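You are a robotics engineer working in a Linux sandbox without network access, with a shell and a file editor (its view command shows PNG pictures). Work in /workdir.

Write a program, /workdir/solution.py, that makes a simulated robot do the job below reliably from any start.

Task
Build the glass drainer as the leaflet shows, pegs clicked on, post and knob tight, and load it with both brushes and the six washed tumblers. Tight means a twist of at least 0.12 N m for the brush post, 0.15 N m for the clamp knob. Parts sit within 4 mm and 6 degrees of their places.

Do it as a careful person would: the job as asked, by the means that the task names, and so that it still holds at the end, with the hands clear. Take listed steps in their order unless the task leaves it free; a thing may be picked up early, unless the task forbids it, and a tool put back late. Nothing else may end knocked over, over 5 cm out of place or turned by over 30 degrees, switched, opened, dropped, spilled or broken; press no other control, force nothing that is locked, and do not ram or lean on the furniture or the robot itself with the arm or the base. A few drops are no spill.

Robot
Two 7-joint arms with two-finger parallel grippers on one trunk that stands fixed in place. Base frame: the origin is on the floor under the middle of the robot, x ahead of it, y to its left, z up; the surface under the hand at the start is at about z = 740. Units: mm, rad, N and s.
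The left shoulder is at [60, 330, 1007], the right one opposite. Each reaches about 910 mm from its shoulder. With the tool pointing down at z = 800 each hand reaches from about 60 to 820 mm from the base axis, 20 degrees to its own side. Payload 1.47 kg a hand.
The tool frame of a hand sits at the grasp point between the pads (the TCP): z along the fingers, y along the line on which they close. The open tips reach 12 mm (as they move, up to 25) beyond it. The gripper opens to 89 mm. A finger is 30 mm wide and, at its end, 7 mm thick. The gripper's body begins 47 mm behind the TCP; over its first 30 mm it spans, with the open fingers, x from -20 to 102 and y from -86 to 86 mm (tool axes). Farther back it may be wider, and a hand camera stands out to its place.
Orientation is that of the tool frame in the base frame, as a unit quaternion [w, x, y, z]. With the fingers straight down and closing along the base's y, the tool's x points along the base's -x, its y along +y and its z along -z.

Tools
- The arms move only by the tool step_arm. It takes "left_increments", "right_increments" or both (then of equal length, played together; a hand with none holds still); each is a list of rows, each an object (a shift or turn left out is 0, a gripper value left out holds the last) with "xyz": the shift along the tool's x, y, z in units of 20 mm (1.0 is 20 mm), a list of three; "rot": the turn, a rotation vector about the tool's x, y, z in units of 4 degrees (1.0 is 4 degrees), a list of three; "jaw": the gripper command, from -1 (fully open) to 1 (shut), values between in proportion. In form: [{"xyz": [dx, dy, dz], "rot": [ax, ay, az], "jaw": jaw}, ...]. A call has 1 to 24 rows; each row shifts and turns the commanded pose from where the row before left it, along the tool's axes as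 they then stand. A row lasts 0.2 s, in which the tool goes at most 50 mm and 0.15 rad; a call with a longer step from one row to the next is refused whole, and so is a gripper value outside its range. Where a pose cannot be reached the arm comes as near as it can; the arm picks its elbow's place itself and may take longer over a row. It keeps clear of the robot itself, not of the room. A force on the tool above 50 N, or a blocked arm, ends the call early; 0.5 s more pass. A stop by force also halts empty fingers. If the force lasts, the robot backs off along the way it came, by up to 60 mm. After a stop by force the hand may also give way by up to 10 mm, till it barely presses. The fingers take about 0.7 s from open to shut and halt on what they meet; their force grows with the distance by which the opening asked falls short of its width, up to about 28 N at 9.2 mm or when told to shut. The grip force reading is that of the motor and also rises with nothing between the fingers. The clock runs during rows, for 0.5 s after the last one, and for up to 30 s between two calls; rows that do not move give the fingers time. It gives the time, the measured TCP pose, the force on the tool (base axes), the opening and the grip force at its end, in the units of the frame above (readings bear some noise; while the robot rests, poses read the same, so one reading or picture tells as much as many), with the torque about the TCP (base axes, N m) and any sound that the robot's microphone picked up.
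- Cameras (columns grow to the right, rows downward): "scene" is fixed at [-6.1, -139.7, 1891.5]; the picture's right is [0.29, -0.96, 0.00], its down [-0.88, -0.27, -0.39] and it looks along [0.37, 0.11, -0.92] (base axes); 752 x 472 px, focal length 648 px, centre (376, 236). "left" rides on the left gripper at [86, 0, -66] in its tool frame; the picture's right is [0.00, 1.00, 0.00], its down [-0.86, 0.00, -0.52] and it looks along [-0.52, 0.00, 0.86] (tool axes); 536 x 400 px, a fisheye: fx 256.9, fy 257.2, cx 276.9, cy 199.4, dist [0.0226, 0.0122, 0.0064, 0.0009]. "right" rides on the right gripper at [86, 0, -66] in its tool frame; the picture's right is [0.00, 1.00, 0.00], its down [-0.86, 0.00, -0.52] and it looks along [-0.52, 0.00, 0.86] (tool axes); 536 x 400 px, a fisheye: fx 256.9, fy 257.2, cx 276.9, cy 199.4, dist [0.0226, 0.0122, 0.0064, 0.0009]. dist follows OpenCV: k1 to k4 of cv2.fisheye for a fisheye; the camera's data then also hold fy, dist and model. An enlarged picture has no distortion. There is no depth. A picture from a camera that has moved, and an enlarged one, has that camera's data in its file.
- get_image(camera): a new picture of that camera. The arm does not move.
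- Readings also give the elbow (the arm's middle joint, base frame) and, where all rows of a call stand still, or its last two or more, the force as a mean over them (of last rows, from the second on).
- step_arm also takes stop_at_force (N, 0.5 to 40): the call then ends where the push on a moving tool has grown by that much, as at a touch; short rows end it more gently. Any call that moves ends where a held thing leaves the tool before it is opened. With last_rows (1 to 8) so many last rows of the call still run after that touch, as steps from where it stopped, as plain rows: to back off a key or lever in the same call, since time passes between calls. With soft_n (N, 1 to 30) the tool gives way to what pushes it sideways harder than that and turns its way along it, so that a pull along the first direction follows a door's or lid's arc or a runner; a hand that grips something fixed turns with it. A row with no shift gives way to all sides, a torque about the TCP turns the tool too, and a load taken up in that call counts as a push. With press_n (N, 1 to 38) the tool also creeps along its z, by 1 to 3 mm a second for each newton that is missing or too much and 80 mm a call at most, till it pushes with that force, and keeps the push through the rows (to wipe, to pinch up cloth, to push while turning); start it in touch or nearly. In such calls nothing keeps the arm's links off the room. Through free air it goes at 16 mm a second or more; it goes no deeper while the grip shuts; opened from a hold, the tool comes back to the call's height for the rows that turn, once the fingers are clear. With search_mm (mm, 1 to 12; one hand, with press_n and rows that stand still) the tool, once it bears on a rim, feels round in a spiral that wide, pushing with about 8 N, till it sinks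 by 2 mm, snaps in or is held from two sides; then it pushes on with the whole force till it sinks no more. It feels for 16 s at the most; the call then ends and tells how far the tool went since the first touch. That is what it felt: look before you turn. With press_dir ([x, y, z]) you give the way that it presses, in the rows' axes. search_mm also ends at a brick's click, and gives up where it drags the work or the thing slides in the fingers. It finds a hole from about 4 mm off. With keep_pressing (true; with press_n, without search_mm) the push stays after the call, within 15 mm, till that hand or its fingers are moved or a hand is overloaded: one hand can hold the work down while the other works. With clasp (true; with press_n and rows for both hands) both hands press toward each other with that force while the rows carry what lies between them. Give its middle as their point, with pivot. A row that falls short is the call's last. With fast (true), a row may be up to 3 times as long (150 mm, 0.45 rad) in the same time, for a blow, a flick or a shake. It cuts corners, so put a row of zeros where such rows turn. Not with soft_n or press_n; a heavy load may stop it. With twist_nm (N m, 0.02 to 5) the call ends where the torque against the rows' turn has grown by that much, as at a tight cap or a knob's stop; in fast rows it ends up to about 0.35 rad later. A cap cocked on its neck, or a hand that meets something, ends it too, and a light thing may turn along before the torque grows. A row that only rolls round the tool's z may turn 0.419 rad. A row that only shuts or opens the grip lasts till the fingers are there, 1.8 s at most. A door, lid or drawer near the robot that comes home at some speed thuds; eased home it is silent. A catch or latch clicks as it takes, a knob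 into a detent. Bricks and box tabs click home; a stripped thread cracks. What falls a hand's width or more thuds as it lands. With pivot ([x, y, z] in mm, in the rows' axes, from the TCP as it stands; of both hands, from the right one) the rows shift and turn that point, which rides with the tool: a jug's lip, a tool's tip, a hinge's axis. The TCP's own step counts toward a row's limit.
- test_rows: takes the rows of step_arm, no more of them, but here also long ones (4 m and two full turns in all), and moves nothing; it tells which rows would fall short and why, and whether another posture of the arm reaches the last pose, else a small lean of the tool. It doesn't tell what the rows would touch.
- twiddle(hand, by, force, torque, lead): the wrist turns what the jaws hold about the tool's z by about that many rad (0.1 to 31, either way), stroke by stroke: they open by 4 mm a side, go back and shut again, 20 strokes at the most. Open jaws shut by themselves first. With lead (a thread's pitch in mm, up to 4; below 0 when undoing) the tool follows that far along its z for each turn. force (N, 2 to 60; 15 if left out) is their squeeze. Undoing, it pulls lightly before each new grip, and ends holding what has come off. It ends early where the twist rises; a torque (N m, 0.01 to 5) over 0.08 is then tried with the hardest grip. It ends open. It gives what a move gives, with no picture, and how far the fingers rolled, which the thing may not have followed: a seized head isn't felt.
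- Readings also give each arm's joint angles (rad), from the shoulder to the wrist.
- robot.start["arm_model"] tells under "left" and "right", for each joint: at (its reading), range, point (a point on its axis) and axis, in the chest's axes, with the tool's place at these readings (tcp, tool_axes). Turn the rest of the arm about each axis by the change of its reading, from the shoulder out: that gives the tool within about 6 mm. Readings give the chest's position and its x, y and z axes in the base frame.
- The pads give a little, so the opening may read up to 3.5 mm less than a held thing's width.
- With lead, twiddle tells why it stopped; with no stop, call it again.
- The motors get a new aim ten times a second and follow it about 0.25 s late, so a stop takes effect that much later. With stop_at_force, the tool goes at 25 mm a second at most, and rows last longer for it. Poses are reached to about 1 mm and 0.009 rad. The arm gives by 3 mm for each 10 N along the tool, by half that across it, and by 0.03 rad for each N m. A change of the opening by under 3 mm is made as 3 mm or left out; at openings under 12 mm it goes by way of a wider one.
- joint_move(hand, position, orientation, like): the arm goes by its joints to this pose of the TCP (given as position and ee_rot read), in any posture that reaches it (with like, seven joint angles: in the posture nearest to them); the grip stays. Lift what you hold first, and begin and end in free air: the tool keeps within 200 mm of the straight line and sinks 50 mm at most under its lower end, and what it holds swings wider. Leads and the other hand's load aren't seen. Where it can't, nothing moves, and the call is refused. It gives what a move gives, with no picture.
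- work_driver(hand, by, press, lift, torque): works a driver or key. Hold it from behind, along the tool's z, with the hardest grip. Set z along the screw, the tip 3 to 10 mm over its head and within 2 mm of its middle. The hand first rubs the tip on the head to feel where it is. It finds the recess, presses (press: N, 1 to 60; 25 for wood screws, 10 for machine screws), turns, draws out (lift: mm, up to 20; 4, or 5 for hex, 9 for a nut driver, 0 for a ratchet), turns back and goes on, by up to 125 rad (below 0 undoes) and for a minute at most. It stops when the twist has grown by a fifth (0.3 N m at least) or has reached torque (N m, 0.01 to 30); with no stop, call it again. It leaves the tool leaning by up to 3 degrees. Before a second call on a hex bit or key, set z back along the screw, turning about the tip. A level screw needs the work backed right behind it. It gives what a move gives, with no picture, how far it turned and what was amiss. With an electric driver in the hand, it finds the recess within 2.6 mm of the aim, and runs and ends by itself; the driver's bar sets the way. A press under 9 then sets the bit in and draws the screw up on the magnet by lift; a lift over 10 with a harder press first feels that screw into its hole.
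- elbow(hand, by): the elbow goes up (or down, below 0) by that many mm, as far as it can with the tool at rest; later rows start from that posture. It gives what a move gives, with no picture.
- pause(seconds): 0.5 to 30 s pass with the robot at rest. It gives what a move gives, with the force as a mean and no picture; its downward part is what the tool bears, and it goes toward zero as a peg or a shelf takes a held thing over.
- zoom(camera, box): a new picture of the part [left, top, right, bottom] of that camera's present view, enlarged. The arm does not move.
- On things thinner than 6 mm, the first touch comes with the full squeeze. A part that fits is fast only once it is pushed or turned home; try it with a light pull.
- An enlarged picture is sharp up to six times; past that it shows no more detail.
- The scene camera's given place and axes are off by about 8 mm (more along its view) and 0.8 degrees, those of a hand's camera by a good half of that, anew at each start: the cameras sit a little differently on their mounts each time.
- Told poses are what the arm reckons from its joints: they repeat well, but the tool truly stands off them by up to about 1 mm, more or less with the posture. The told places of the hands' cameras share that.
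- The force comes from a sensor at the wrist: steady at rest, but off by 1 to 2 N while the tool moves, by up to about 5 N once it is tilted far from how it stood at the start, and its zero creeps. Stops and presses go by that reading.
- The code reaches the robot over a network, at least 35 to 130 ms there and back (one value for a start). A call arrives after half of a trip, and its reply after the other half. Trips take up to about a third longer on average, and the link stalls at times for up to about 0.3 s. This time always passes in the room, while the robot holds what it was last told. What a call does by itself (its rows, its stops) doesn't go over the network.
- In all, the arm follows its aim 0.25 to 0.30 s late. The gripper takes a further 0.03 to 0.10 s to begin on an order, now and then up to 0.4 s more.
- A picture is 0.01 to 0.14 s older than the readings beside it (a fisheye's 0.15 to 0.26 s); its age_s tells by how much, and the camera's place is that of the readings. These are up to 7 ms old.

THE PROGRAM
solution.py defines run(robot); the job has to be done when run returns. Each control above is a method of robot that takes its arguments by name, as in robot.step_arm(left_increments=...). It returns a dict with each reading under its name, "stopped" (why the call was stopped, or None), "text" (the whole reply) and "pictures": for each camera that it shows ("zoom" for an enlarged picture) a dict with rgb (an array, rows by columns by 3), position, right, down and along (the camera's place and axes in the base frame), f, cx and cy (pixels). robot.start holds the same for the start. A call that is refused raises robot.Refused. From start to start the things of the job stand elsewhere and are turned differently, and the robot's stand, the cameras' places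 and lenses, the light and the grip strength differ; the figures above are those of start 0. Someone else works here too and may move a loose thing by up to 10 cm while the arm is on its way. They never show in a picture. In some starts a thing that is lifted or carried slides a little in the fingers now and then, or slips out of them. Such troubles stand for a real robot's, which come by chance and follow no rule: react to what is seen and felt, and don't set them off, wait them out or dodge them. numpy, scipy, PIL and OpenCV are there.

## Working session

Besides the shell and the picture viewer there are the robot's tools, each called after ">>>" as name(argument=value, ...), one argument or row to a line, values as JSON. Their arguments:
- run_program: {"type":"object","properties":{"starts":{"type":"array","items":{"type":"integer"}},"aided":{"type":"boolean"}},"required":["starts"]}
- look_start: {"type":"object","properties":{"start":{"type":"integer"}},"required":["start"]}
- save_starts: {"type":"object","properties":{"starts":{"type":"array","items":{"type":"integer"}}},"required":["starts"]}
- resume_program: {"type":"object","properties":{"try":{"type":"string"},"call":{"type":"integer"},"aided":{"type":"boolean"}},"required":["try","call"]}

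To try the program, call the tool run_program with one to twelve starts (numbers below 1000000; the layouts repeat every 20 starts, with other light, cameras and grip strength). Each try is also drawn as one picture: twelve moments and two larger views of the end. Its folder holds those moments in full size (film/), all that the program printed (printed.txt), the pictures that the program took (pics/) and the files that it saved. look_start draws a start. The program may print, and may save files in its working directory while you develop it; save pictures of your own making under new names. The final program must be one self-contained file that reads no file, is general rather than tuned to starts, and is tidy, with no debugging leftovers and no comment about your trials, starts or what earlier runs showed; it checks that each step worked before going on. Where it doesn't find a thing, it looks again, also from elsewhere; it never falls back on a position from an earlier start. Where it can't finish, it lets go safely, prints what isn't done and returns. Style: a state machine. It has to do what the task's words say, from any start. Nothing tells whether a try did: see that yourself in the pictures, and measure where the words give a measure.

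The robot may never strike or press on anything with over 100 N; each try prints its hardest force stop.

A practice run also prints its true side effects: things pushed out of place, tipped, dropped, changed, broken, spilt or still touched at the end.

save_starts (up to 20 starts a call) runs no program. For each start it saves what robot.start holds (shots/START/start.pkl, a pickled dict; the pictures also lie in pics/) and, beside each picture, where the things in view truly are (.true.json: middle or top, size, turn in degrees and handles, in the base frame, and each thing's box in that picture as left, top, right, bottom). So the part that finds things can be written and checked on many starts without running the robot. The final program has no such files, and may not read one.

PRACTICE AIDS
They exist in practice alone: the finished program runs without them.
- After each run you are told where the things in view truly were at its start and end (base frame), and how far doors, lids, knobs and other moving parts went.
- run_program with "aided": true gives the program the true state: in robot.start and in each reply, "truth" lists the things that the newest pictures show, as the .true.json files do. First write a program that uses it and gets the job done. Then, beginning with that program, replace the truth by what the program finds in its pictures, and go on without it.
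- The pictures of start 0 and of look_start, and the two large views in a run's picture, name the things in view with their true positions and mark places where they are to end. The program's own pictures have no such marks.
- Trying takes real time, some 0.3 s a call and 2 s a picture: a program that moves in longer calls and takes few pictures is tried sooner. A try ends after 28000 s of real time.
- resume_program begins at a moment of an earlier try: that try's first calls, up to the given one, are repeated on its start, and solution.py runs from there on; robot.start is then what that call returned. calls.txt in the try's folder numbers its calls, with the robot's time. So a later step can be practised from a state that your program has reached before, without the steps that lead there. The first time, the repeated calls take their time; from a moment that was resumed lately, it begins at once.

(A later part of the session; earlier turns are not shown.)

```bash
cd /workdir; cat dev/ed.py dev/build.sh dev/tail.py dev/lg.py dev/fake.py dev/all20.sh dev/lib.py dev/t2.py dev/t8.py; ls runs | tail -30; nproc; free -g
```

```text
import os; os.chdir('/workdir')
def sub(f,a,b):
    import glob; f=glob.glob(f'src/{f}*')[0] if len(f)==1 else f
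    s=open(f).read(); assert s.count(a)==1,(f,a,s.count(a)); open(f,'w').write(s.replace(a,b))
#!/bin/bash
# build.sh [RUNDIR CALL] : solution.py with the logging tail
cd /workdir; R=None; [ -n "$1" ] && R="('$1',$2)"
ST=$(python -c "
import re;s=open('src/j_job.py').read();print(re.findall(r'def (\w+)\(self\):',s[s.index('# ---- states'):]))")
{ cat src/*.py; echo "RESUME=$R"; echo "STATES=[n for n in $ST]"; cat dev/tail.py; } > solution.py; python -c "import ast;ast.parse(open('/workdir/solution.py').read())"


# ======================= development logging =======================
import pickle, time, sys, os, traceback
np.set_printoptions(precision=1, suppress=True, linewidth=200)
LOG=open('log.txt','w'); META={'snaps':[],'fits':[],'states':[]}; DEV={'n':0,'t':0,'state':'','job':None,'T0':time.time()}
def log(*a): LOG.write(' '.join(str(x) for x in a)+'\n'); LOG.flush()
def _extra(r): return ' | '.join(l[:150] for l in r['text'].split('\n') if l and not l.startswith(('time','left_','right_','chest')) and 'joints allow' not in l)
_call=Link.call
def call(self,name,**k):
    r=_call(self,name,**k); DEV['n']+=1; DEV['t']=self.readings['time']
    if name not in('pause','get_image','zoom'):
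        h=k.get('hand') or ('left' if 'left_increments' in k else 'right'); o={a:b for a,b in k.items() if not a.endswith('increments') and a not in('hand','press_dir','like','position','orientation')}
        log(f"  #{DEV['n']} t{DEV['t']:.0f} {name if name!='step_arm' else len(k[h+'_increments'])} {h[0].upper()}",o or '',np.array(r[h+'_position']),'w',r[h+'_width'],'F',np.array(r[h+'_ft_force']),('Mz %.2f'%r[h+'_moment'][2]) if name=='twiddle' else '',r['stopped'] or '',_extra(r))
    return r
Link.call=call
_snap=Hand.snap
def snap(self,box=None):
    p=_snap(self,box); p.id=len(META['snaps']); os.makedirs('snaps',exist_ok=True)
    META['snaps'].append(dict(n=DEV['n'],hand=self.name,tool=(p.tool.p,p.tool.R),opening=p.opening,focal=p.focal,centre=p.centre,bend=p.bend,state=DEV['state']))
    cv2.imwrite(f'snaps/{p.id}.png',p.raw[...,::-1]); return p
Hand.snap=snap
_pinit=Picture.__init__
def pinit(self,data,*a): _pinit(self,data,*a); self.raw=np.asarray(data['rgb'],np.uint8); self.id=-1
Picture.__init__=pinit
_fit_pose=fit_pose
def fit_pose(kind,pose,pictures,error=8.0,freedom=ON_TOP,frame=None):
    q,s=_fit_pose(kind,pose,pictures,error,freedom,frame)
    if sys._getframe(1).f_code.co_name not in('candidates_in','<listcomp>','posts_in','find_leaflet'):
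        R=pictures[0].tool.R; c=kind.shape.length/2*Z
        log(f'    fit {len(META["fits"])} {kind.name} pic{pictures[0].id} e{error} sup {s:.2f} tool-d',R.T@(q.p-pose.p),'mid',R.T@(q(c)-pose(c)),'rot',R.T@turn_vector(q.R@pose.R.T)/DEG,'at',q.p)
        META['fits'].append(dict(kind=kind.name,pics=[p.id for p in pictures],pose=(pose.p,pose.R),out=(q.p,q.R),sup=s,error=error,freedom=freedom,frame=frame and (frame.p,frame.R),state=DEV['state'],hidden=np.packbits(pictures[0].hidden>0)))
    return q,s
def _dump():
    J=DEV['job']; META['eyes']={h.name:(h.eye.told.p,h.eye.told.R,h.eye.mount.p,h.eye.mount.R,h.eye.table) for h in J.hands}
    pickle.dump(META,open('meta.pkl','wb'))
def _scene(J):
    sc=J.scene; P=lambda q:(q.p,q.R)
    return dict(table=sc.table,border=sc.border,things=[(t.kind.name,*P(t.pose)) for t in sc.things if t.kind in(TRAY,LEAFLET,BLOCK,RAIL)]+[(t.kind.name,*P(t.pose)) for t in sc.loose],filled=[s.filled for s in sc.slots],
        eyes={h.name:(*P(h.eye.told),*P(h.eye.mount),h.eye.table) for h in J.hands})
def _wrap(name):
    f=getattr(Job,name)
    def g(self):
        DEV['state']=name; DEV['job']=self; h=self.hand
        log(f"== {name} #{DEV['n']} t{DEV['t']:.0f} real{time.time()-DEV['T0']:.0f}",self.slot.kind.name if self.slot else '')
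        if name in('choose','survey','finish'): META['states'].append((DEV['n'],name,_scene(self))); _dump()
        try: r=f(self)
        except Setback as e: log('!! setback',e); raise
        if name=='choose' and self.slot: log('   plan',self.hand.name,f'pitch {self.take.grip.pitch/DEG:.0f}',self.take.thing.pose.p,'->',self.goal.part.p,'slot' if self.goal.slot else 'table')
        if name=='survey': log('   found',' '.join(f'{t.kind.name[:3]}{"" if t.upright else "_"}({t.pose.p[0]:.0f},{t.pose.p[1]:.0f},{t.pose.p[2]:.0f}):{t.score:.2f}/{t.support:.2f}' for t in self.scene.loose+self.scene.blocks))
        return r
    g.__name__=name; setattr(Job,name,g)
for _n in STATES: _wrap(_n)
_print=print
def print(*a):
    log('>>',*a)
    if 'in place' not in str(a[0]): _print(f"#{DEV['n']}",*a)
def run(robot):
    J=Job(robot)
    try:
        if RESUME:
            n,_,S=[s for s in pickle.load(open(f'/workdir/runs/{RESUME[0]}/meta.pkl','rb'))['states'] if s[0]==RESUME[1]][0]
            K={k.name:k for k in (TRAY,LEAFLET,BLOCK,RAIL,PEG,CUP,POST,PLATE,KNOB,BRUSH,GREEN,CLEAR)}; sc=J.scene; T=[Thing(K[k],Pose(p,R)) for k,p,R in S['things']]
            sc.table,sc.border=S['table'],S['border']; sc.tray,sc.leaflet=T[:2]; sc.blocks=[t for t in T if t.kind is BLOCK]; sc.rails=[t for t in T if t.kind is RAIL]; sc.loose=[t for t in T[2:] if t.kind not in (BLOCK,RAIL)]
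            for s,f in zip(sc.slots,S['filled']): s.filled=f
            for h in J.hands: e=S['eyes'][h.name]; h.eye.told,h.eye.mount,h.eye.table=Pose(*e[:2]),Pose(*e[2:4]),e[4]
            J.hand=max(J.hands,key=lambda h:norm(h.pose.p-h.home.p)); DEV['n']=n; first=J.survey
            def survey(): del J.survey; return J.choose
            if _=='choose': J.survey=survey
        J.run()
    except Exception: log(traceback.format_exc()); raise
    finally: _dump(); _print('calls',DEV['n'],'sim',round(DEV['t']),'real',round(time.time()-DEV['T0']))
import sys,re,glob
d=sorted(glob.glob('/workdir/runs/'+sys.argv[1]+'*'))[-1]; a,b=int(sys.argv[2]),int(sys.argv[3]); pat=sys.argv[4] if len(sys.argv)>4 else '.'; n=0
for l in open(d+'/log.txt'):
    m=re.search(r'#(\d+)',l); n=int(m[1]) if m else n
    l=re.sub(r'stopped in row (\d+) \(\w+ hand\): the force on the tool changed.*',r'STOP\1',l); l=re.sub(r"\{'stop_at_force': ([\d.]+)\}",'guard',l); l=re.sub(r' +',' ',l).replace('[ ','[').replace(' ]',']').rstrip()
    if a<=n<=b and re.search(pat,l): print(l[:int(sys.argv[5]) if len(sys.argv)>5 else 230])
from lib import *
import time,types
KINDS={k.name:k for k in (TRAY,LEAFLET,BLOCK,RAIL,PEG,CUP,POST,PLATE,KNOB,BRUSH,GREEN,CLEAR)}
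class Kin(FakeRobot):
    def __init__(s,n):
        super().__init__(n); s.r=dict(s.start); l=Link(s); s.A={h:Arm(l,h) for h in('left','right')}; s.aim={h:s.A[h].pose for h in s.A}; s.q={h:s.A[h].joints for h in s.A}; s.rows=0; s.slack=9
    def out(s,text=''):
        for h in s.A:
            x,y,z,w=Rotation.from_matrix(s.aim[h].R).as_quat(); s.r.update({h+'_position':s.aim[h].p,h+'_ee_rot':[w,x,y,z],h+'_joint angles':s.q[h]})
        return dict(s.r,stopped=None,text=text)
    def step_arm(s,**k):
        for h in s.A:
            for row in k.get(h+'_increments',[]):
                s.aim[h]=s.aim[h]@Pose(np.array(row.get('xyz',[0,0,0]))*20,turn(np.array(row.get('rot',[0,0,0]))*4*DEG)); s.rows+=1
                s.q[h],short=s.A[h].chain.solve(s.q[h],s.aim[h]); s.slack=min(s.slack,s.A[h].chain.slack(s.q[h]))
                if 'jaw' in row: s.r[h+'_width']=(1-row['jaw'])/2*89
        return s.out()
    def joint_move(s,hand,position,orientation,like):
        w,x,y,z=orientation; s.aim[hand]=Pose(position,Rotation.from_quat([x,y,z,w]).as_matrix()); s.q[hand]=np.array(like); return s.out()
def load_scene(sc,n):
    sc.table,sc.border,T=pickle.load(open(f'/workdir/data/g7_{n}.pkl','rb')); T=[Thing(KINDS[k],Pose(p,R)) for k,p,R in T]
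    sc.tray,sc.leaflet=T[:2]; sc.blocks=[t for t in T if t.kind is BLOCK]; sc.rails=[t for t in T if t.kind is RAIL]; sc.loose=[t for t in T[2:] if t.kind not in (BLOCK,RAIL)]
def dry(n,verbose=False):
    rb=Kin(n); J=Job(rb); sc=J.scene; t0=time.time()
    for h in J.hands: J.park(h)
    load_scene(sc,n); log=[]; worst=(0,'')
    for i in range(34):
        try:
            rb.slack=9
            if J.choose()==J.finish: break
            h,take,goal=J.hand,J.take,J.goal; th=take.thing; gp=goal.pose(take.held)
            tag=f"{th.kind.name[:3]}{h.name[0].upper()}{take.grip.pitch/DEG:.0f}"+('' if goal.slot else '^' if goal.part.axis[2]>0.8 else '_')
            c2=J.planner.rate(h,gp,take.grip.width+LET_GO,25); take.cost=J.planner.rate(h,take.pose,take.opening,25); log.append(tag.replace('R0','R').replace('L0','L'))
            worst=max(worst,(round(take.cost),tag+' take'),(round(c2),tag+' put'))
            if verbose: print(tag,th.pose.p,round(take.cost),'->',gp.p,round(c2),'lean',round(lean_of(take.pose)/DEG),round(lean_of(gp)/DEG),f'{time.time()-t0:.0f}')
            J.travel(h,take.pose.shifted(rise_over(th,take.pose)*Z),take.opening); h.move(take.pose); h.grip(take.grip.width)
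            sc.loose.remove(th); h.load,h.load_width=Thing(th.kind,take.held),take.grip.width
            J.travel(h,gp.shifted(goal.approach*Z))
            if goal.slot: h.move(gp); J.release(); pose=J.planner.viewpoint(h,sc.seat(J.slot).p,300,bearing(h.aim.R[:,0]),10*DEG); pose and J.travel(h,pose,89); log[-1]+='' if pose else '?'
            else: J.set_down()
            if rb.slack<0.05: log[-1]+=f'(slack{rb.slack:.2f})'
        except Setback as e:
            log.append(f'!!{e}!!'); break
    print(n,f't{time.time()-t0:.0f} rows{rb.rows}',' '.join(log),worst,flush=True)
    return J
if __name__=='__main__':
    for n in sys.argv[1:]: dry(int(n),len(sys.argv)==2)
export OMP_NUM_THREADS=1; cd /workdir/dev; (python $1 0 1 2 3 4 5 6 7 8 9 > ../tmp/o1.txt 2>&1 & python $1 10 11 12 13 14 15 16 17 18 19 > ../tmp/o2.txt 2>&1; wait); cat ../tmp/o[12].txt
import glob,pickle,sys,os
for f in sorted(glob.glob('/workdir/src/*.py')): exec(compile(open(f).read(),f,'exec'))
np.set_printoptions(precision=2, suppress=True, linewidth=170)
class FakeRobot:
    class Refused(Exception): pass
    def __init__(s,n): s.start=pickle.load(open(f'/workdir/shots/{n%20}/start.pkl','rb'))
from geo import tile,save,bright
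def pics(s,n='e4'):
    S=pickle.load(open(f'/workdir/data/{n}_{s}.pkl','rb')); link=Link(FakeRobot(s)); out={}
    eyes={h:Eye(link.robot.start['pictures'][h],Arm(link,h).pose) for h in('left','right')}
    for k,c in S.items():
        if isinstance(c,dict) and 'hand' in c:
            h=c['hand']; out[k]=Picture(c,eyes[h],c['read'][h+'_position'],c['read'][h+'_width']); out[k].raw=c['rgb']; out[k].hand=h; out[k].read=c['read']
    for h in eyes: eyes[h].learn_table(next(p for p in out.values() if p.hand==h))
    return out,eyes
def show(sights,x,k=1,g=0.7,im=None):
    if not isinstance(sights,list): sights=[sights]
    p=sights[0].picture
    if im is None: im=bright(cv2.resize(getattr(p,'raw',p.rgb),None,fx=k,fy=k,interpolation=cv2.INTER_CUBIC).clip(0,255),g)
    for s in sights:
        _,px,n=s.trace(x,0)
        for u,v in zip((px+0.5)*k-0.5,n):
            cv2.line(im,tuple((u*8).astype(int)),tuple(((u+v*3)*8).astype(int)),(255,255,0),1,cv2.LINE_AA,3)
    return im
def cpics(s,n='e4'):
    P,E=pics(s,n); r=pickle.load(open('/workdir/dev/cal4.pkl','rb'))
    for h in E: E[h].mount=Pose(*r[s,h][2:])
    return P,E,Pose(*r[s,'left'][:2])
def tri(obs):
    A=np.zeros((3,3)); b=np.zeros(3); L=[]
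    for p,uv in obs:
        d=p.rays(np.array(uv,float)); M=np.eye(3)-np.outer(d,d); A+=M; b+=M@p.camera.p; L.append((M,p.camera.p))
    x=np.linalg.solve(A,b); return x,[round(norm(M@(x-c)),1) for M,c in L]
from lib import *
import time
def ortho(P,z=750,s=1.6,lo=(130,-700),hi=(980,700)):
    C=Chart(P,740,lo,hi,s); v=C.view(z-740)
    im=sum(w[...,None]**2*sample(p.rgb,px) for p,px,w in v)/(sum(w**2 for _,_,w in v)[...,None]+1e-4)
    im=bright(im[::-1,::-1].clip(0,255)).copy()
    return im,lambda p:(int((C.cells[-1,-1,1]-p[1])/s),int((C.cells[-1,-1,0]-p[0])/s))
def over(p,things,k=1.5):
    S=[Sight(p,lambda x,t=t:p.camera.inverse()@t.pose,t.kind.shape.outline,None) for t in things]
    im=bright(cv2.resize(getattr(p,'raw',p.rgb),None,fx=k,fy=k,interpolation=cv2.INTER_CUBIC).clip(0,255))
    for s in S:
        for u in (s.trace(None,0)[1]+0.5)*k-0.5: cv2.circle(im,tuple((u*8).astype(int)),4,(255,255,0),-1,cv2.LINE_AA,3)
    return im
if __name__=='__main__':
  for s in map(int,sys.argv[1:]):
    P,E,T=cpics(s); V=[P[k+h] for k in('sA_','sB_') for h in('left','right')]+[P[f'tz{i}_'+h] for i in (1,2) for h in('left','right')]
    t=time.time(); C=Chart(V,740,(130,-700),(980,700),4); top=C.table_top(); A=[]; print(T.p)
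    for kind,rests in ((TRAY,[Pose()]),(BLOCK,[Pose()]),(PLATE,[Pose(13.5*Z)]),(PEG,PEG.rests[1:]),(KNOB,0),(CUP,0),(BRUSH,0),(GREEN,0),(CLEAR,0)):
        for rest in rests or kind.rests:
            c=C.candidates(kind,rest,kind.count+2,top); o=[]
            for th in c:
                pose,sup=fit_pose(kind,th.pose,V); o.append(f'({pose.p[0]:.0f},{pose.p[1]:.0f}) {th.score:.2f}/{sup:.2f}'); th.pose=pose
            A+=c[:kind.count]
            print(kind.name,round(time.time()-t,1),' '.join(o))
    save('../tmp/a.png',tile([over(p,A) for p in V[:4]],2))
from t4 import *
def stock2(s):
    P,E,T=prep7(s); V=list(P.values()); t=time.time()
    sc=Scene(740); sc.adopt_tray(T,[p for p in V if p.bend is None]); sc.take_stock(V); F=sc.loose+sc.blocks
    old=pickle.load(open(f'/workdir/data/f7_{s}.pkl','rb'))
    diff=[f'{th.kind.name}@{th.pose.p}' for th in F if not any(n==th.kind.name and norm(p-th.pose.p)<4 for n,p,R in old)]
    print(s,f't{time.time()-t:.0f}',' '.join(f'{k.name[:3]}{sum(t.kind is k for t in F)}:{min([t.score for t in F if t.kind is k],default=0):.2f}/{min([t.support for t in F if t.kind is k],default=0):.2f}' for k in (BLOCK,PEG,CUP,POST,PLATE,KNOB,BRUSH,GREEN,CLEAR)),diff,flush=True)
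    pickle.dump((sc.table,sc.border,[(t.kind.name,t.pose.p,t.pose.R) for t in sc.things]),open(f'/workdir/data/g7_{s}.pkl','wb'))
    return P,sc
if __name__=='__main__':
    for s in map(int,sys.argv[1:]): stock2(s)
009_start19
010_start0
010_start20
011_start20
012_start20
013_start20
014_start21
014_start22
014_start23
014_start24
014_start25
014_start26
014_start27
014_start28
014_start29
014_start30
015_start31
015_start32
015_start33
015_start34
015_start35
015_start36
015_start37
015_start38
015_start39
015_start40
016_start20
017_start20
018_start20
019_start41
2
               total        used        free      shared  buff/cache   available
Mem:               3           0           3           0           0           3
Swap:              0           0           0
```

```bash
cd /workdir; python dev/lg.py 019 440 540 . 260; head -5 runs/019_start41/calls.txt; sed -n 438,444p runs/019_start41/calls.txt | cut -c1-200
```

```text
== choose #440 t1286 real2309 knob
 plan right pitch 0 [610.7 -549. 740.1] -> [445.9 -190.1 779.1] slot
== approach #440 t1286 real2311 brush
 #441 t1291 12 R [611.2 -549.2 911.9] w 38.9 F [-0.4 -0.6 0.4]
 fit 93 brush pic89 e6 sup 0.95 tool-d [-0.6 0.5 -0.] mid [-0.6 0.5 -0.] rot [0. -0. -0.] at [610. -549.2 740.1]
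== pick #443 t1292 real2319 brush
 #444 t1293 1 R [610.3 -548.9 899.7] w 38.9 F [0. -0.4 0.8]
 #445 t1296 9 R guard [610.7 -548.8 857.2] w 38.9 F [-0.4 -0.5 0.5]
 #446 t1297 1 R [610.6 -548.9 857.6] w 17.6 F [-0.6 -0.6 0.6]
== carry #446 t1297 real2323 brush
 #447 t1302 20 R [447.9 -188.1 1005.1] w 17.6 F [-0.6 -0.6 0.1]
 fit 94 brush pic90 e3 sup 0.95 tool-d [0.5 -0.5 -1.] mid [0.5 -0.4 -1.] rot [0.1 0.1 0.] at [448. -188.8 888.5]
== insert #449 t1304 real2334 brush
 fit 95 tray pic91 e3 sup 0.85 tool-d [-0.1 -0. 0.1] mid [-0.1 -0. 0.1] rot [0. 0. -0.] at [505.6 -68.1 740.]
 #451 t1306 4 R [446.2 -189.6 983.7] w 17.6 F [-0.3 -0.6 0.2]
 #452 t1307 24 R guard [445.9 -189.3 982.4] w 17.6 F [-0.3 -0.5 0.4] STOP3
 #453 t1319 8 R {'press_n': 8, 'search_mm': 4} [446.4 -185.6 902.5] w 17.6 F [-0.5 -0.7 0.7] the right tool went since the first touch: [-0.1, 3.4, -79.9]
== release #453 t1319 real2363 brush
 #454 t1320 1 R [446.4 -185.6 902.5] w 31.1 F [-0.2 -1. 0.8]
 #455 t1322 4 R [446.2 -185.5 950.9] w 31.1 F [-0.1 -0.7 0.3]
== check #455 t1322 real2366 brush
 #456 t1324 5 R [440.3 -191.1 991.3] w 88.7 F [-0.4 -0.6 0.5]
 fit 96 tray pic92 e3 sup 0.94 tool-d [0.2 -0.2 0.2] mid [0.2 -0.2 0.2] rot [-0. -0. 0.] at [505.8 -67.9 740.]
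 fit 97 brush pic92 e4 sup 0.51 tool-d [1.3 -4.2 0.2] mid [1.3 -4.2 0.2] rot [0. 0. -0.] at [446.4 -185.5 778.8]
 #459 t1330 16 R [447.2 -195.3 991.4] w 88.7 F [-0.5 -0.7 0.6]
 fit 98 tray pic93 e3 sup 0.98 tool-d [-0.3 -0.2 -0.2] mid [-0.3 -0.2 -0.2] rot [-0. -0. 0.1] at [505.7 -68.3 740.2]
 fit 99 brush pic93 e4 sup 0.52 tool-d [3.1 3.3 0.6] mid [3.1 3.3 0.6] rot [-0. -0. 0.] at [447.4 -186. 779.]
 #462 t1337 24 R [446. -185.2 991.3] w 88.7 F [-0.3 -0.5 0.5]
 #463 t1338 4 R [446. -184.2 990.9] w 88.7 F [0.2 -0.4 0.5]
 fit 100 tray pic94 e3 sup 0.98 tool-d [-0.9 -0.6 -0.2] mid [-0.9 -0.6 -0.2] rot [0. 0. -0.1] at [506.2 -67.3 740.2]
 fit 101 brush pic94 e4 sup 0.74 tool-d [-4.8 -1.1 -0.8] mid [-4.8 -1.1 -0.8] rot [-0.1 -0. 0.5] at [447.4 -184.4 779.]
!! setback the brush is not seen in its place
>> setback in check: the brush is not seen in its place
== recover #465 t1340 real2388 brush
== survey #465 t1340 real2388 brush
 #466 t1343 11 R [330.3 -500.7 1060.1] w 88.7 F [0.1 -0.7 0.6]
 #467 t1345 joint_move R [330. -499.6 1059.3] w 88.7 F [-0.3 -0.7 0.4]
 #468 t1347 6 L [349.5 316.2 1080.5] w 88.7 F [0.6 0.9 -0.9]
 #472 t1350 6 L [479.6 246.6 1080.2] w 88.7 F [1.2 0.7 -1.3]
 #476 t1354 8 L [701.3 406.6 1069.9] w 88.7 F [1.7 0.6 -1.8]
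 #480 t1359 10 L [429.9 527.8 1059.7] w 88.7 F [2.1 0.8 -2.]
 #484 t1363 9 L [329.2 500.1 1060.3] w 88.7 F [0.7 0.8 -1.]
 fit 102 tray pic95 e3 sup 0.99 tool-d [-0.3 0.3 -0.9] mid [-0.3 0.3 -0.9] rot [-0. 0. 0.] at [505.9 -67.6 741.1]
 found bru(321,-414,740):0.74/0.97 gre(355,123,740):0.64/0.96 gre(656,177,740):0.64/0.91 gre(523,181,740):0.65/0.82 cle(412,414,740):0.63/0.66 cle(554,337,740):0.59/0.67 cle(662,297,740):0.53/0.62 bru_(374,-406,751):0.36/0.31 blo(409,-346,740):0.89/0.92
== choose #484 t1363 real2430 brush
 plan right pitch -15 [320.9 -414.4 740.1] -> [446.1 -189.6 779.9] slot
== approach #484 t1363 real2435 brush
 #485 t1377 7 R [324.5 -414.3 914.4] w 39.6 F [-0.6 -0.3 0.2]
 fit 103 brush pic103 e6 sup 0.97 tool-d [-1. -0.2 0.3] mid [-1. -0.2 0.3] rot [0. 0. 0.1] at [319.9 -414. 740.1]
== pick #487 t1378 real2446 brush
 #488 t1379 1 R [322.3 -414.4 902.1] w 39.6 F [-0.5 -0.6 0.6]
 #489 t1382 9 R guard [322.3 -414.4 860.3] w 39.6 F [-0.4 -0.6 0.7]
 #490 t1383 1 R [322.2 -414.4 860.2] w 17.6 F [-0.5 -0.6 1.]
== carry #490 t1383 real2451 brush
 #491 t1388 18 R [447.8 -188.5 1008.3] w 17.6 F [-0.6 -0.8 0.3]
 fit 104 brush pic104 e3 sup 0.97 tool-d [-0.3 0.1 -1.4] mid [0.5 -0. -1.6] rot [-0.2 -0.7 0.] at [445.9 -189.5 889.7]
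== insert #493 t1390 real2469 brush
 fit 105 tray pic105 e3 sup 1.00 tool-d [-0.3 0.1 0.1] mid [-0.3 0.1 0.1] rot [-0. -0. -0.1] at [505.7 -67.8 740.1]
 #495 t1392 4 R [446.1 -192.7 989.5] w 17.6 F [-2.7 -7. 7.9]
 #496 t1393 24 R guard [446.4 -192.9 989.6] w 17.6 F [-0.4 -2. 1.4] STOP3
 #497 t1410 8 R {'press_n': 8, 'search_mm': 4} [444.7 -198. 984.8] w 17.6 F [0.8 -2.3 8.1] the right tool went since the first touch: [-2.1, -4.2, -4.1]
!! setback the brush did not go in
>> setback in insert: the brush did not go in
== recover #497 t1410 real2523 brush
 #498 t1412 4 R guard [443.7 -197.6 992.] w 17.6 F [-0.2 -0.4 0.2]
== carry #498 t1412 real2530 brush
 #499 t1420 19 R [513. -313.4 877.8] w 17.6 F [-0.3 -0.5 0.7]
 fit 106 brush pic106 e3 sup 0.95 tool-d [-12.4 -0.1 1.8] mid [-4.8 -0.1 0.4] rot [0. -7.3 -0.] at [498.4 -312.7 760.9]
== carry #501 t1422 real2550 brush
 #502 t1429 12 R [512.9 -315.2 883.3] w 17.6 F [-0.7 -0.6 0.5]
 fit 107 brush pic107 e3 sup 1.00 tool-d [0. -0.1 -0.1] mid [0. -0. -0.1] rot [0. -0. -0.] at [514.7 -315.6 765.4]
== set_down #504 t1430 real2564 brush
 #505 t1432 1 R [513.9 -315.2 866.1] w 17.6 F [-0.7 -0.7 0.]
 #506 t1433 4 R guard [513.6 -315. 859.8] w 17.6 F [-0.3 -0.6 0.4] STOP4
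 #507 t1434 1 R [513.6 -315. 859.8] w 39.2 F [-0.2 -0.6 0.6]
 #508 t1436 5 R [513.5 -314.1 913.] w 39.2 F [-0.6 -0.5 0.5]
== choose #508 t1436 real2571 brush
 plan right pitch 0 [515.8 -315.5 740.1] -> [446. -189.8 778.9] slot
== approach #508 t1436 real2574 brush
 #509 t1441 5 R [515.2 -314.6 911.9] w 39.2 F [-0.2 -0.9 0.6]
 fit 108 brush pic108 e6 sup 0.96 tool-d [-0.5 -0.2 0.] mid [-0.5 -0.2 0.] rot [0. -0. 0.1] at [515.3 -315.3 740.1]
== pick #511 t1442 real2580 brush
 #512 t1443 1 R [515.8 -316.1 897.9] w 39.2 F [-0.3 -0.8 0.8]
 #513 t1446 9 R guard [515.6 -315.6 856.8] w 39.2 F [-0.5 -0.9 1.1]
 #514 t1447 1 R [515.4 -315.5 856.9] w 17.3 F [-0.3 -1.1 0.7]
== carry #514 t1447 real2585 brush
 #515 t1451 14 R [446.1 -190.4 1004.3] w 17.3 F [-0.5 -0.9 0.5]
 fit 109 brush pic109 e3 sup 0.98 tool-d [0.3 0.1 -1.4] mid [0.5 0.1 -1.4] rot [0. -0.2 -0.] at [446.3 -190.1 888.8]
== insert #517 t1453 real2600 brush
 fit 110 tray pic110 e3 sup 0.84 tool-d [0. -0.1 0.1] mid [0. -0.1 0.1] rot [-0. 0. 0.] at [505.7 -67.7 740.]
 #519 t1455 4 R [446.6 -194.1 985.7] w 17.6 F [0.6 -8. 4.6]
 #520 t1456 24 R guard [446.6 -194.4 985.7] w 17.6 F [-0.1 -2. 1.3] STOP3
 #521 t1473 8 R {'press_n': 8, 'search_mm': 4} [444.2 -193. 984.5] w 17.6 F [-1.4 -7.6 9.7] the right tool went since the first touch: [-3.2, 1.9, -0.6]
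!! setback the brush did not go in
>> setback in insert: the brush did not go in
== recover #521 t1473 real2662 brush
 #522 t1475 4 R guard [442.5 -190.2 990.9] w 17.6 F [-0.6 -1.6 0.7]
== carry #522 t1475 real2671 brush
 #523 t1483 19 R [513.2 -309.9 872.8] w 17.6 F [-0.4 -0.7 0.3]
 fit 111 brush pic111 e3 sup 0.98 tool-d [-4.1 0.3 -0.8] mid [-1.8 0.2 -0.7] rot [-0.1 -2.2 -0.] at [508.9 -308.7 758.5]
== set_down #525 t1484 real2693 brush
 #526 t1486 1 R [513.8 -315.1 862.7] w 17.6 F [-0.6 -0.4 0.6]
 #527 t1487 4 R guard [514.3 -315.1 856.3] w 17.6 F [-0.3 -0.5 0.5] STOP4
 #528 t1488 1 R [514.4 -315.2 856.3] w 39.2 F [-0.2 -0.4 0.4]
 #529 t1490 5 R [513.9 -314.9 912.2] w 39.2 F [-0.3 -1. 0.2]
== choose #529 t1490 real2700 brush
 plan right pitch 0 [515.1 -315.6 740.1] -> [445.9 -189.7 778.8] slot
== approach #529 t1490 real2703 brush
 #530 t1494 2 R [514.7 -315.9 910.8] w 39.2 F [-0.6 -0.8 0.5]
 fit 112 brush pic112 e6 sup 0.95 tool-d [-0.7 -0.4 0.] mid [-0.7 -0.4 0.] rot [0. -0. -4.7] at [514.4 -315.3 740.1]
== pick #532 t1496 real2710 brush
 #533 t1497 4 R [514.6 -314.8 899.1] w 39.2 F [-0.4 -0.8 0.5]
 #534 t1500 9 R guard [514.4 -314.9 857.5] w 39.2 F [-0.5 -1. 0.5]
 #535 t1501 1 R [514.2 -314.9 857.6] w 17.6 F [-0.5 -0.8 0.7]
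== carry #535 t1501 real2715 brush
 #536 t1506 14 R [445.4 -188.8 1005.2] w 17.6 F [-0.3 -0.6 0.]
 fit 113 brush pic113 e3 sup 1.00 tool-d [0.6 -0.1 -1.3] mid [0.5 -0.2 -1.3] rot [-0.1 0. -0.] at [445.8 -189.7 888.9]
== insert #538 t1507 real2730 brush
 fit 114 tray pic114 e3 sup 0.82 tool-d [-0. 0. 0.2] mid [-0. 0. 0.2] rot [0. -0. 0.] at [505.7 -67.7 740.]
 #540 t1509 4 R [447.4 -193.4 986.3] w 17.6 F [1.5 -7.1 5.6]
1 5.7 s step_arm
2 7.6 s step_arm
3 13.5 s step_arm
4 15.4 s step_arm
5 17.0 s joint_move
438 1284.5 s step_arm
439 1285.8 s pause
440 1286.0 s get_image
441 1290.7 s step_arm
442 1292.0 s pause
443 1292.2 s get_image
444 1293.2 s step_arm
```

```bash
cd /workdir; python dev/lg.py 019 0 130 . 220; ls runs/019_start41 runs/019_start41/film
```

```text
== survey #0 t0 real0
 #1 t6 24 L [347.8 436.6 1049.] w 88.7 F [-0.3 0. 0.1]
 #2 t8 6 L [330.5 500.2 1058.9] w 88.7 F [0.1 -0.2 0.1]
 #3 t14 24 R [336.8 -468.4 1063.6] w 88.7 F [-0.1 -0.3 0.1]
 #4 t15 6 R [330.2 -500.5 1060.6] w 88.7 F [0.3 -0.1 0.1]
 #5 t17 joint_move R [330.1 -500.5 1059.7] w 88.7 F [0.4 -0.3 -0.2]
 #6 t19 7 L [350.2 289.1 1078.7] w 88.7 F [0.1 0.2 0.2]
 #10 t23 6 L [480.4 219.6 1080.1] w 88.7 F [0.6 -0.2 -0.6]
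 #14 t27 8 L [700.5 380.3 1069.9] w 88.7 F [1. -0.3 -0.7]
 #18 t31 10 L [430.4 500.4 1059.2] w 88.7 F [1.7 -0.2 -0.3]
 #22 t35 9 L [329.6 500.2 1060.2] w 88.7 F [0.3 0.1 0.]
 #23 t40 15 L [515.6 8.8 1042.4] w 88.7 F [0. 0.2 0.2]
 #26 t47 23 L [509.2 -76.2 1048.5] w 88.7 F [-0.6 0.4 0.6]
 #29 t52 17 L [330.8 500.5 1059.6] w 88.7 F [0.2 -0.2 0.]
 #30 t56 joint_move L [329.6 499.9 1059.5] w 88.7 F [0. 0. 0.3]
 #31 t61 12 R [518. -128.7 1041.] w 88.7 F [0.2 0. -0.1]
 #34 t68 23 R [508.2 -43.2 1049.7] w 88.7 F [0. 0. 0.1]
 #37 t74 17 R [328.4 -499.9 1060.] w 88.7 F [0.2 0.1 0.2]
 #38 t78 joint_move R [330.2 -500.2 1060.5] w 88.7 F [0.4 0.1 0.1]
 found pos(408,-406,746):1.00/0.61 kno(336,-211,740):0.84/0.99 peg_(311,-139,761):0.76/0.93 bru(321,-414,740):0.72/0.97 peg_(640,-392,761):0.73/0.95 peg_(564,-332,761):0.70/0.96 bru(611,-549,740):0.71/0.95 peg_(372,-45,7
== choose #38 t78 real132
 plan right pitch 85 [540.3 -461.2 761.1] -> [514.3 -529.2 748.] table
== approach #38 t78 real152 peg
 #39 t113 23 R [502.6 -470.3 834.1] w 35.6 F [0.4 -0.3 -0.4]
 fit 0 peg pic12 e6 sup 1.00 tool-d [0.2 -0.4 -0.1] mid [0.2 -0.7 -0.1] rot [-0.2 0. -0.5] at [540.2 -461.7 761.1]
== pick #41 t114 real182 peg
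 #42 t116 1 R [503.2 -471.3 821.4] w 35.6 F [0.2 -0.2 0.]
 #43 t119 11 R guard [503.2 -470.8 771.2] w 35.6 F [0.8 -0.4 0.]
 #44 t120 1 R [504.1 -471.7 771.] w 14.0 F [0.2 -0.3 -0.2]
== carry #44 t120 real187 peg
 #45 t126 24 R [510. -510. 820.8] w 14.0 F [0.2 -0.2 -0.2]
 #46 t130 16 R [513.7 -534. 811.5] w 14.0 F [-0.2 -0.4 0.2]
 fit 1 peg pic13 e3 sup 1.00 tool-d [-2.5 -0.3 0.8] mid [-2.4 -0.4 1.6] rot [0. -1.5 -0.2] at [514.7 -529.5 770.6]
== set_down #48 t131 real207 peg
 #49 t132 1 R [512.3 -534.6 797.1] w 14.0 F [-0.2 -0.3 0.2]
 #50 t134 4 R guard [512.9 -534.5 787.4] w 14.0 F [-0.2 -0.4 -0.2]
 #51 t135 1 R [513. -534.5 786.5] w 35.6 F [-0.1 -0.4 0.1]
 #52 t136 5 R [512.7 -534.8 846.8] w 35.6 F [0. -0.3 -0.6]
== choose #52 t136 real215 peg
 #53 t143 19 R [329.4 -499.8 1059.9] w 35.6 F [0.4 -0.6 -0.2]
 #54 t145 joint_move R [329.6 -500.1 1059.7] w 35.6 F [0.3 -0.4 -0.1]
 plan right pitch 0 [514. -529.2 740.1] -> [559.5 59.9 750.9] slot
== approach #54 t145 real224 peg
 #55 t148 10 R [513.6 -528.8 847.1] w 35.6 F [0.2 -0.3 -0.4]
 fit 2 peg pic14 e6 sup 1.00 tool-d [0.2 6.1 0.] mid [0.2 6.1 0.] rot [-0. 0. -0.5] at [510.2 -534.1 740.1]
== pick #57 t149 real231 peg
 #58 t150 1 R [510.8 -534.2 834.4] w 35.6 F [0.2 -0.6 -0.2]
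 #59 t153 11 R guard [511.2 -534.4 781.3] w 35.6 F [0.3 -1. 0.4]
 #60 t154 1 R [510.8 -534.3 781.6] w 14.0 F [0. -0.5 0.]
== carry #60 t154 real237 peg
 #61 t160 24 R [559.7 59.7 846.] w 14.0 F [-0.2 -0.8 -0.2]
 #62 t162 3 R [559.6 59.5 829.] w 14.0 F [0.1 -0.3 -0.3]
 fit 3 peg pic15 e3 sup 1.00 tool-d [-0.3 -0.4 0.5] mid [-0.5 -0.3 0.5] rot [0.2 0.3 0.] at [558.8 59.9 787.2]
== insert #64 t163 real255 peg
 fit 4 tray pic16 e3 sup 1.00 tool-d [-0.3 0.2 -0.] mid [-0.3 0.2 -0.] rot [-0. 0. 0.1] at [510.2 -61.8 740.1]
 #66 t165 4 R [561.2 59.6 810.1] w 14.0 F [0.3 -0.3 0.1]
 #67 t167 7 R guard [560.7 60.6 801.6] w 14.0 F [0.2 -0.1 1.3] STOP6
== click #67 t167 real264 peg
 #68 t169 8 R {'press_n': 30} [561.9 60.9 790.] w 14.0 F [-10. -8.8 27.8] heard: snap
== release #68 t169 real269 peg
 #69 t171 1 R [562.4 61.6 788.8] w 27.5 F [0.2 -0.3 -0.1]
 #70 t173 5 R [560.6 59.5 840.4] w 27.5 F [0.3 -0.2 -0.1]
== check #70 t173 real276 peg
 #71 t175 6 R [553.2 59.1 945.3] w 88.7 F [0. -0.3 0.4]
 fit 5 tray pic17 e3 sup 1.00 tool-d [0.6 -0.4 0.3] mid [0.6 -0.4 0.3] rot [0. -0. -0.1] at [510.8 -61.4 739.9]
 fit 6 peg pic17 e4 sup 0.98 tool-d [-0.2 -1.3 -0.] mid [-0.2 -1.3 -0.] rot [0. -0. -0.] at [559.8 61.4 750.7]
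>> peg is in place
== choose #73 t176 real281 peg
 plan right pitch 78 [564.2 -332. 761.1] -> [549.3 -310.8 748.] table
== approach #73 t176 real298 peg
 #74 t197 17 R [552.3 -373.3 836.8] w 36.0 F [-0.2 -0.5 0.1]
 fit 7 peg pic18 e6 sup 0.98 tool-d [0.4 -0.2 -0.2] mid [0.4 -0. -0.2] rot [0.2 0. 0.3] at [564.3 -332.5 761.1]
== pick #76 t198 real325 peg
 #77 t200 1 R [553.4 -373.6 821.8] w 36.0 F [-0.4 -0.3 0.4]
 #78 t202 11 R guard [552.7 -372.9 770.7] w 36.0 F [-0.2 -0.6 0.2]
 #79 t204 1 R [553. -372.9 770.9] w 14.0 F [0.2 -0.5 0.1]
== carry #79 t204 real331 peg
 #80 t209 21 R [548.5 -306.3 815.4] w 14.0 F [1.1 0. -0.4]
 fit 8 peg pic19 e3 sup 1.00 tool-d [0.8 0.2 0.] mid [0.7 0.2 -0.3] rot [-0. 0.6 0.] at [549.2 -310.7 773.2]
== set_down #82 t210 real346 peg
 #83 t211 1 R [548.8 -307. 798.3] w 14.0 F [0.8 0.1 -0.7]
 #84 t213 4 R guard [548.5 -306.9 790.5] w 14.0 F [0.8 -0.5 0.1] STOP4
 #85 t214 1 R [548.5 -306.9 790.5] w 35.6 F [0.8 -0.3 -0.4]
 #86 t216 5 R [548.1 -307.1 848.6] w 35.6 F [1.3 -0.1 -0.2]
== choose #86 t216 real355 peg
 plan right pitch 0 [549.5 -311.2 740.1] -> [555.9 -21.2 750.7] slot
== approach #86 t216 real358 peg
 #87 t223 15 R [549.5 -311.8 846.7] w 35.6 F [0.3 -0.3 0.2]
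 fit 9 peg pic20 e6 sup 1.00 tool-d [0.3 -8.1 0.] mid [0.3 -8.1 0.] rot [0. 0. 1.1] at [550.6 -303.1 740.1]
== pick #89 t224 real371 peg
 #90 t225 1 R [550.9 -302.1 835.2] w 35.6 F [0.4 -0.2 0.4]
 #91 t228 11 R guard [550.6 -302.8 782.2] w 35.6 F [0.2 -0.4 0.]
 #92 t230 1 R [550.7 -302.8 782.4] w 13.7 F [0.1 -0.3 0.2]
== carry #92 t230 real379 peg
 #93 t234 20 R [555.2 -20.8 828.2] w 13.7 F [0. -0.7 -0.2]
 fit 10 peg pic21 e3 sup 1.00 tool-d [-0.5 -0.3 0.4] mid [-0.6 -0.3 0.4] rot [-0. 0.2 0.] at [555.1 -21.7 785.6]
== insert #95 t236 real396 peg
 fit 11 tray pic22 e3 sup 1.00 tool-d [-1.6 -0.2 0.6] mid [-1.6 -0.2 0.6] rot [-0. -0. 0.] at [510.6 -63. 739.5]
 #97 t238 4 R [555.4 -21.5 810.3] w 13.7 F [0.4 -0.2 0.4]
 #98 t239 7 R guard [555.1 -21.4 809.3] w 13.7 F [-0.1 -0.5 0.5] STOP3
 #99 t257 8 R {'press_n': 8, 'search_mm': 4} [553.8 -18. 805.6] w 14.0 F [7. -3. 6.3] the right tool went since the first touch: [-1.6, 3.4, -3.7]
== click #99 t257 real456 peg
 #100 t259 8 R {'press_n': 30} [554.8 -14.6 800.] w 13.7 F [-0.1 -6. 29.]
 #101 t276 8 R {'press_n': 30, 'search_mm': 4} [549.8 -19.6 799.4] w 13.7 F [-1.1 -3.4 24.2] the right tool went since the first touch: [-4.9, -5.0, -0.7]
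!! setback the peg did not click
>> setback in click: the peg did not click
== recover #101 t276 real517 peg
 #102 t277 4 R guard [549.7 -19.4 799.6] w 13.7 F [0.4 -0.2 0.3] STOP2
== carry #102 t277 real524 peg
 #103 t286 24 R [550.1 -315.3 805.8] w 13.7 F [0.3 -0.3 0.]
 #104 t287 1 R [550.3 -315.3 806.3] w 13.7 F [0.3 -0.1 0.1]
 fit 12 peg pic23 e3 sup 0.89 tool-d [-12. -0.2 0.4] mid [-10.2 -0.1 0.5] rot [0.1 -3.7 0.] at [537.8 -314.8 763.1]
== carry #106 t289 real555 peg
 #107 t295 9 R [562.5 -315.9 809.9] w 13.7 F [0.6 0.1 -0.3]
 fit 13 peg pic24 e3 sup 0.90 tool-d [-0.4 -0.3 3.1] mid [-4.1 -0.2 3.2] rot [0.1 7.5 0.1] at [549.4 -315.3 763.8]
== carry #109 t296 real573 peg
 #110 t302 6 R [562.5 -315.2 813.] w 13.7 F [0.1 -0.3 -0.4]
 fit 14 peg pic25 e3 sup 0.91 tool-d [0.1 -0.1 0.5] mid [-0.9 0. 0.6] rot [0.2 2. -0.] at [549.9 -314.5 766.5]
== set_down #112 t303 real588 peg
 #113 t304 1 R [564.9 -315.8 796.] w 13.7 F [0.3 0.1 -0.4]
 #114 t306 4 R guard [564.8 -315.8 785.5] w 13.7 F [0.5 -0.2 -0.2]
 #115 t307 1 R [564.8 -315.7 785.6] w 35.3 F [0.3 -0.4 0.]
 #116 t308 5 R [564.7 -315. 847.5] w 35.6 F [-0.1 -0.1 -0.2]
== choose #116 t308 real597 peg
 plan right pitch 0 [550.5 -315.4 740.1] -> [555.7 -22.8 750.3] slot
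== approach #116 t308 real599 peg
 #117 t312 5 R [550.6 -315.1 846.5] w 35.3 F [0.2 -0.2 0.3]
 fit 15 peg pic26 e6 sup 1.00 tool-d [4. 0.9 -0.] mid [4. 0.9 -0.] rot [-0. 0. -0.1] at [554.6 -316. 740.1]
== pick #119 t314 real609 peg
 #120 t315 1 R [555. -316.5 834.5] w 35.6 F [-0.2 -0.2 0.]
 #121 t318 11 R guard [554.9 -316.6 782.1] w 35.3 F [-0.2 0. -0.1]
 #122 t319 1 R [554.8 -316.6 782.2] w 14.0 F [-0.1 0. 0.]
== carry #122 t319 real617 peg
 #123 t324 19 R [556.9 -23. 828.3] w 14.0 F [0.1 -0.3 0.]
 fit 16 peg pic27 e3 sup 1.00 tool-d [-0.4 0.7 0.4] mid [-0.4 0.6 0.4] rot [-0.2 0. -0.] at [557. -23.5 785.8]
== insert #125 t325 real634 peg
 fit 17 tray pic28 e3 sup 1.00 tool-d [-7.3 -4.6 0.5] mid [-7.3 -4.6 0.5] rot [-0. -0. 0.] at [505.6 -70.1 739.6]
 #127 t327 4 R [551.2 -30.1 810.] w 14.0 F [0.2 0. -0.1]
 #128 t329 7 R guard [551. -28.5 802.9] w 13.7 F [1. 1.3 0.1] STOP5
== click #128 t329 real643 peg
 #129 t331 8 R {'press_n': 30} [551. -27. 789.9] w 13.7 F [-9.4 -3.6 24.3] heard: snap
== release #129 t331 real650 peg
 #130 t332 1 R [550.8 -27.1 789.8] w 28.4 F [0. 0.1 -0.2]
runs/019_start41:
calls.txt
film
film.png
log.txt
meta.pkl
pics
printed.txt
snaps
solution.py

runs/019_start41/film:
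00_0s.png
01_52s.png
02_130s.png
03_236s.png
04_401s.png
05_572s.png
06_874s.png
07_1232s.png
08_1528s.png
09_1896s.png
10_2215s.png
11_2646s.png
```

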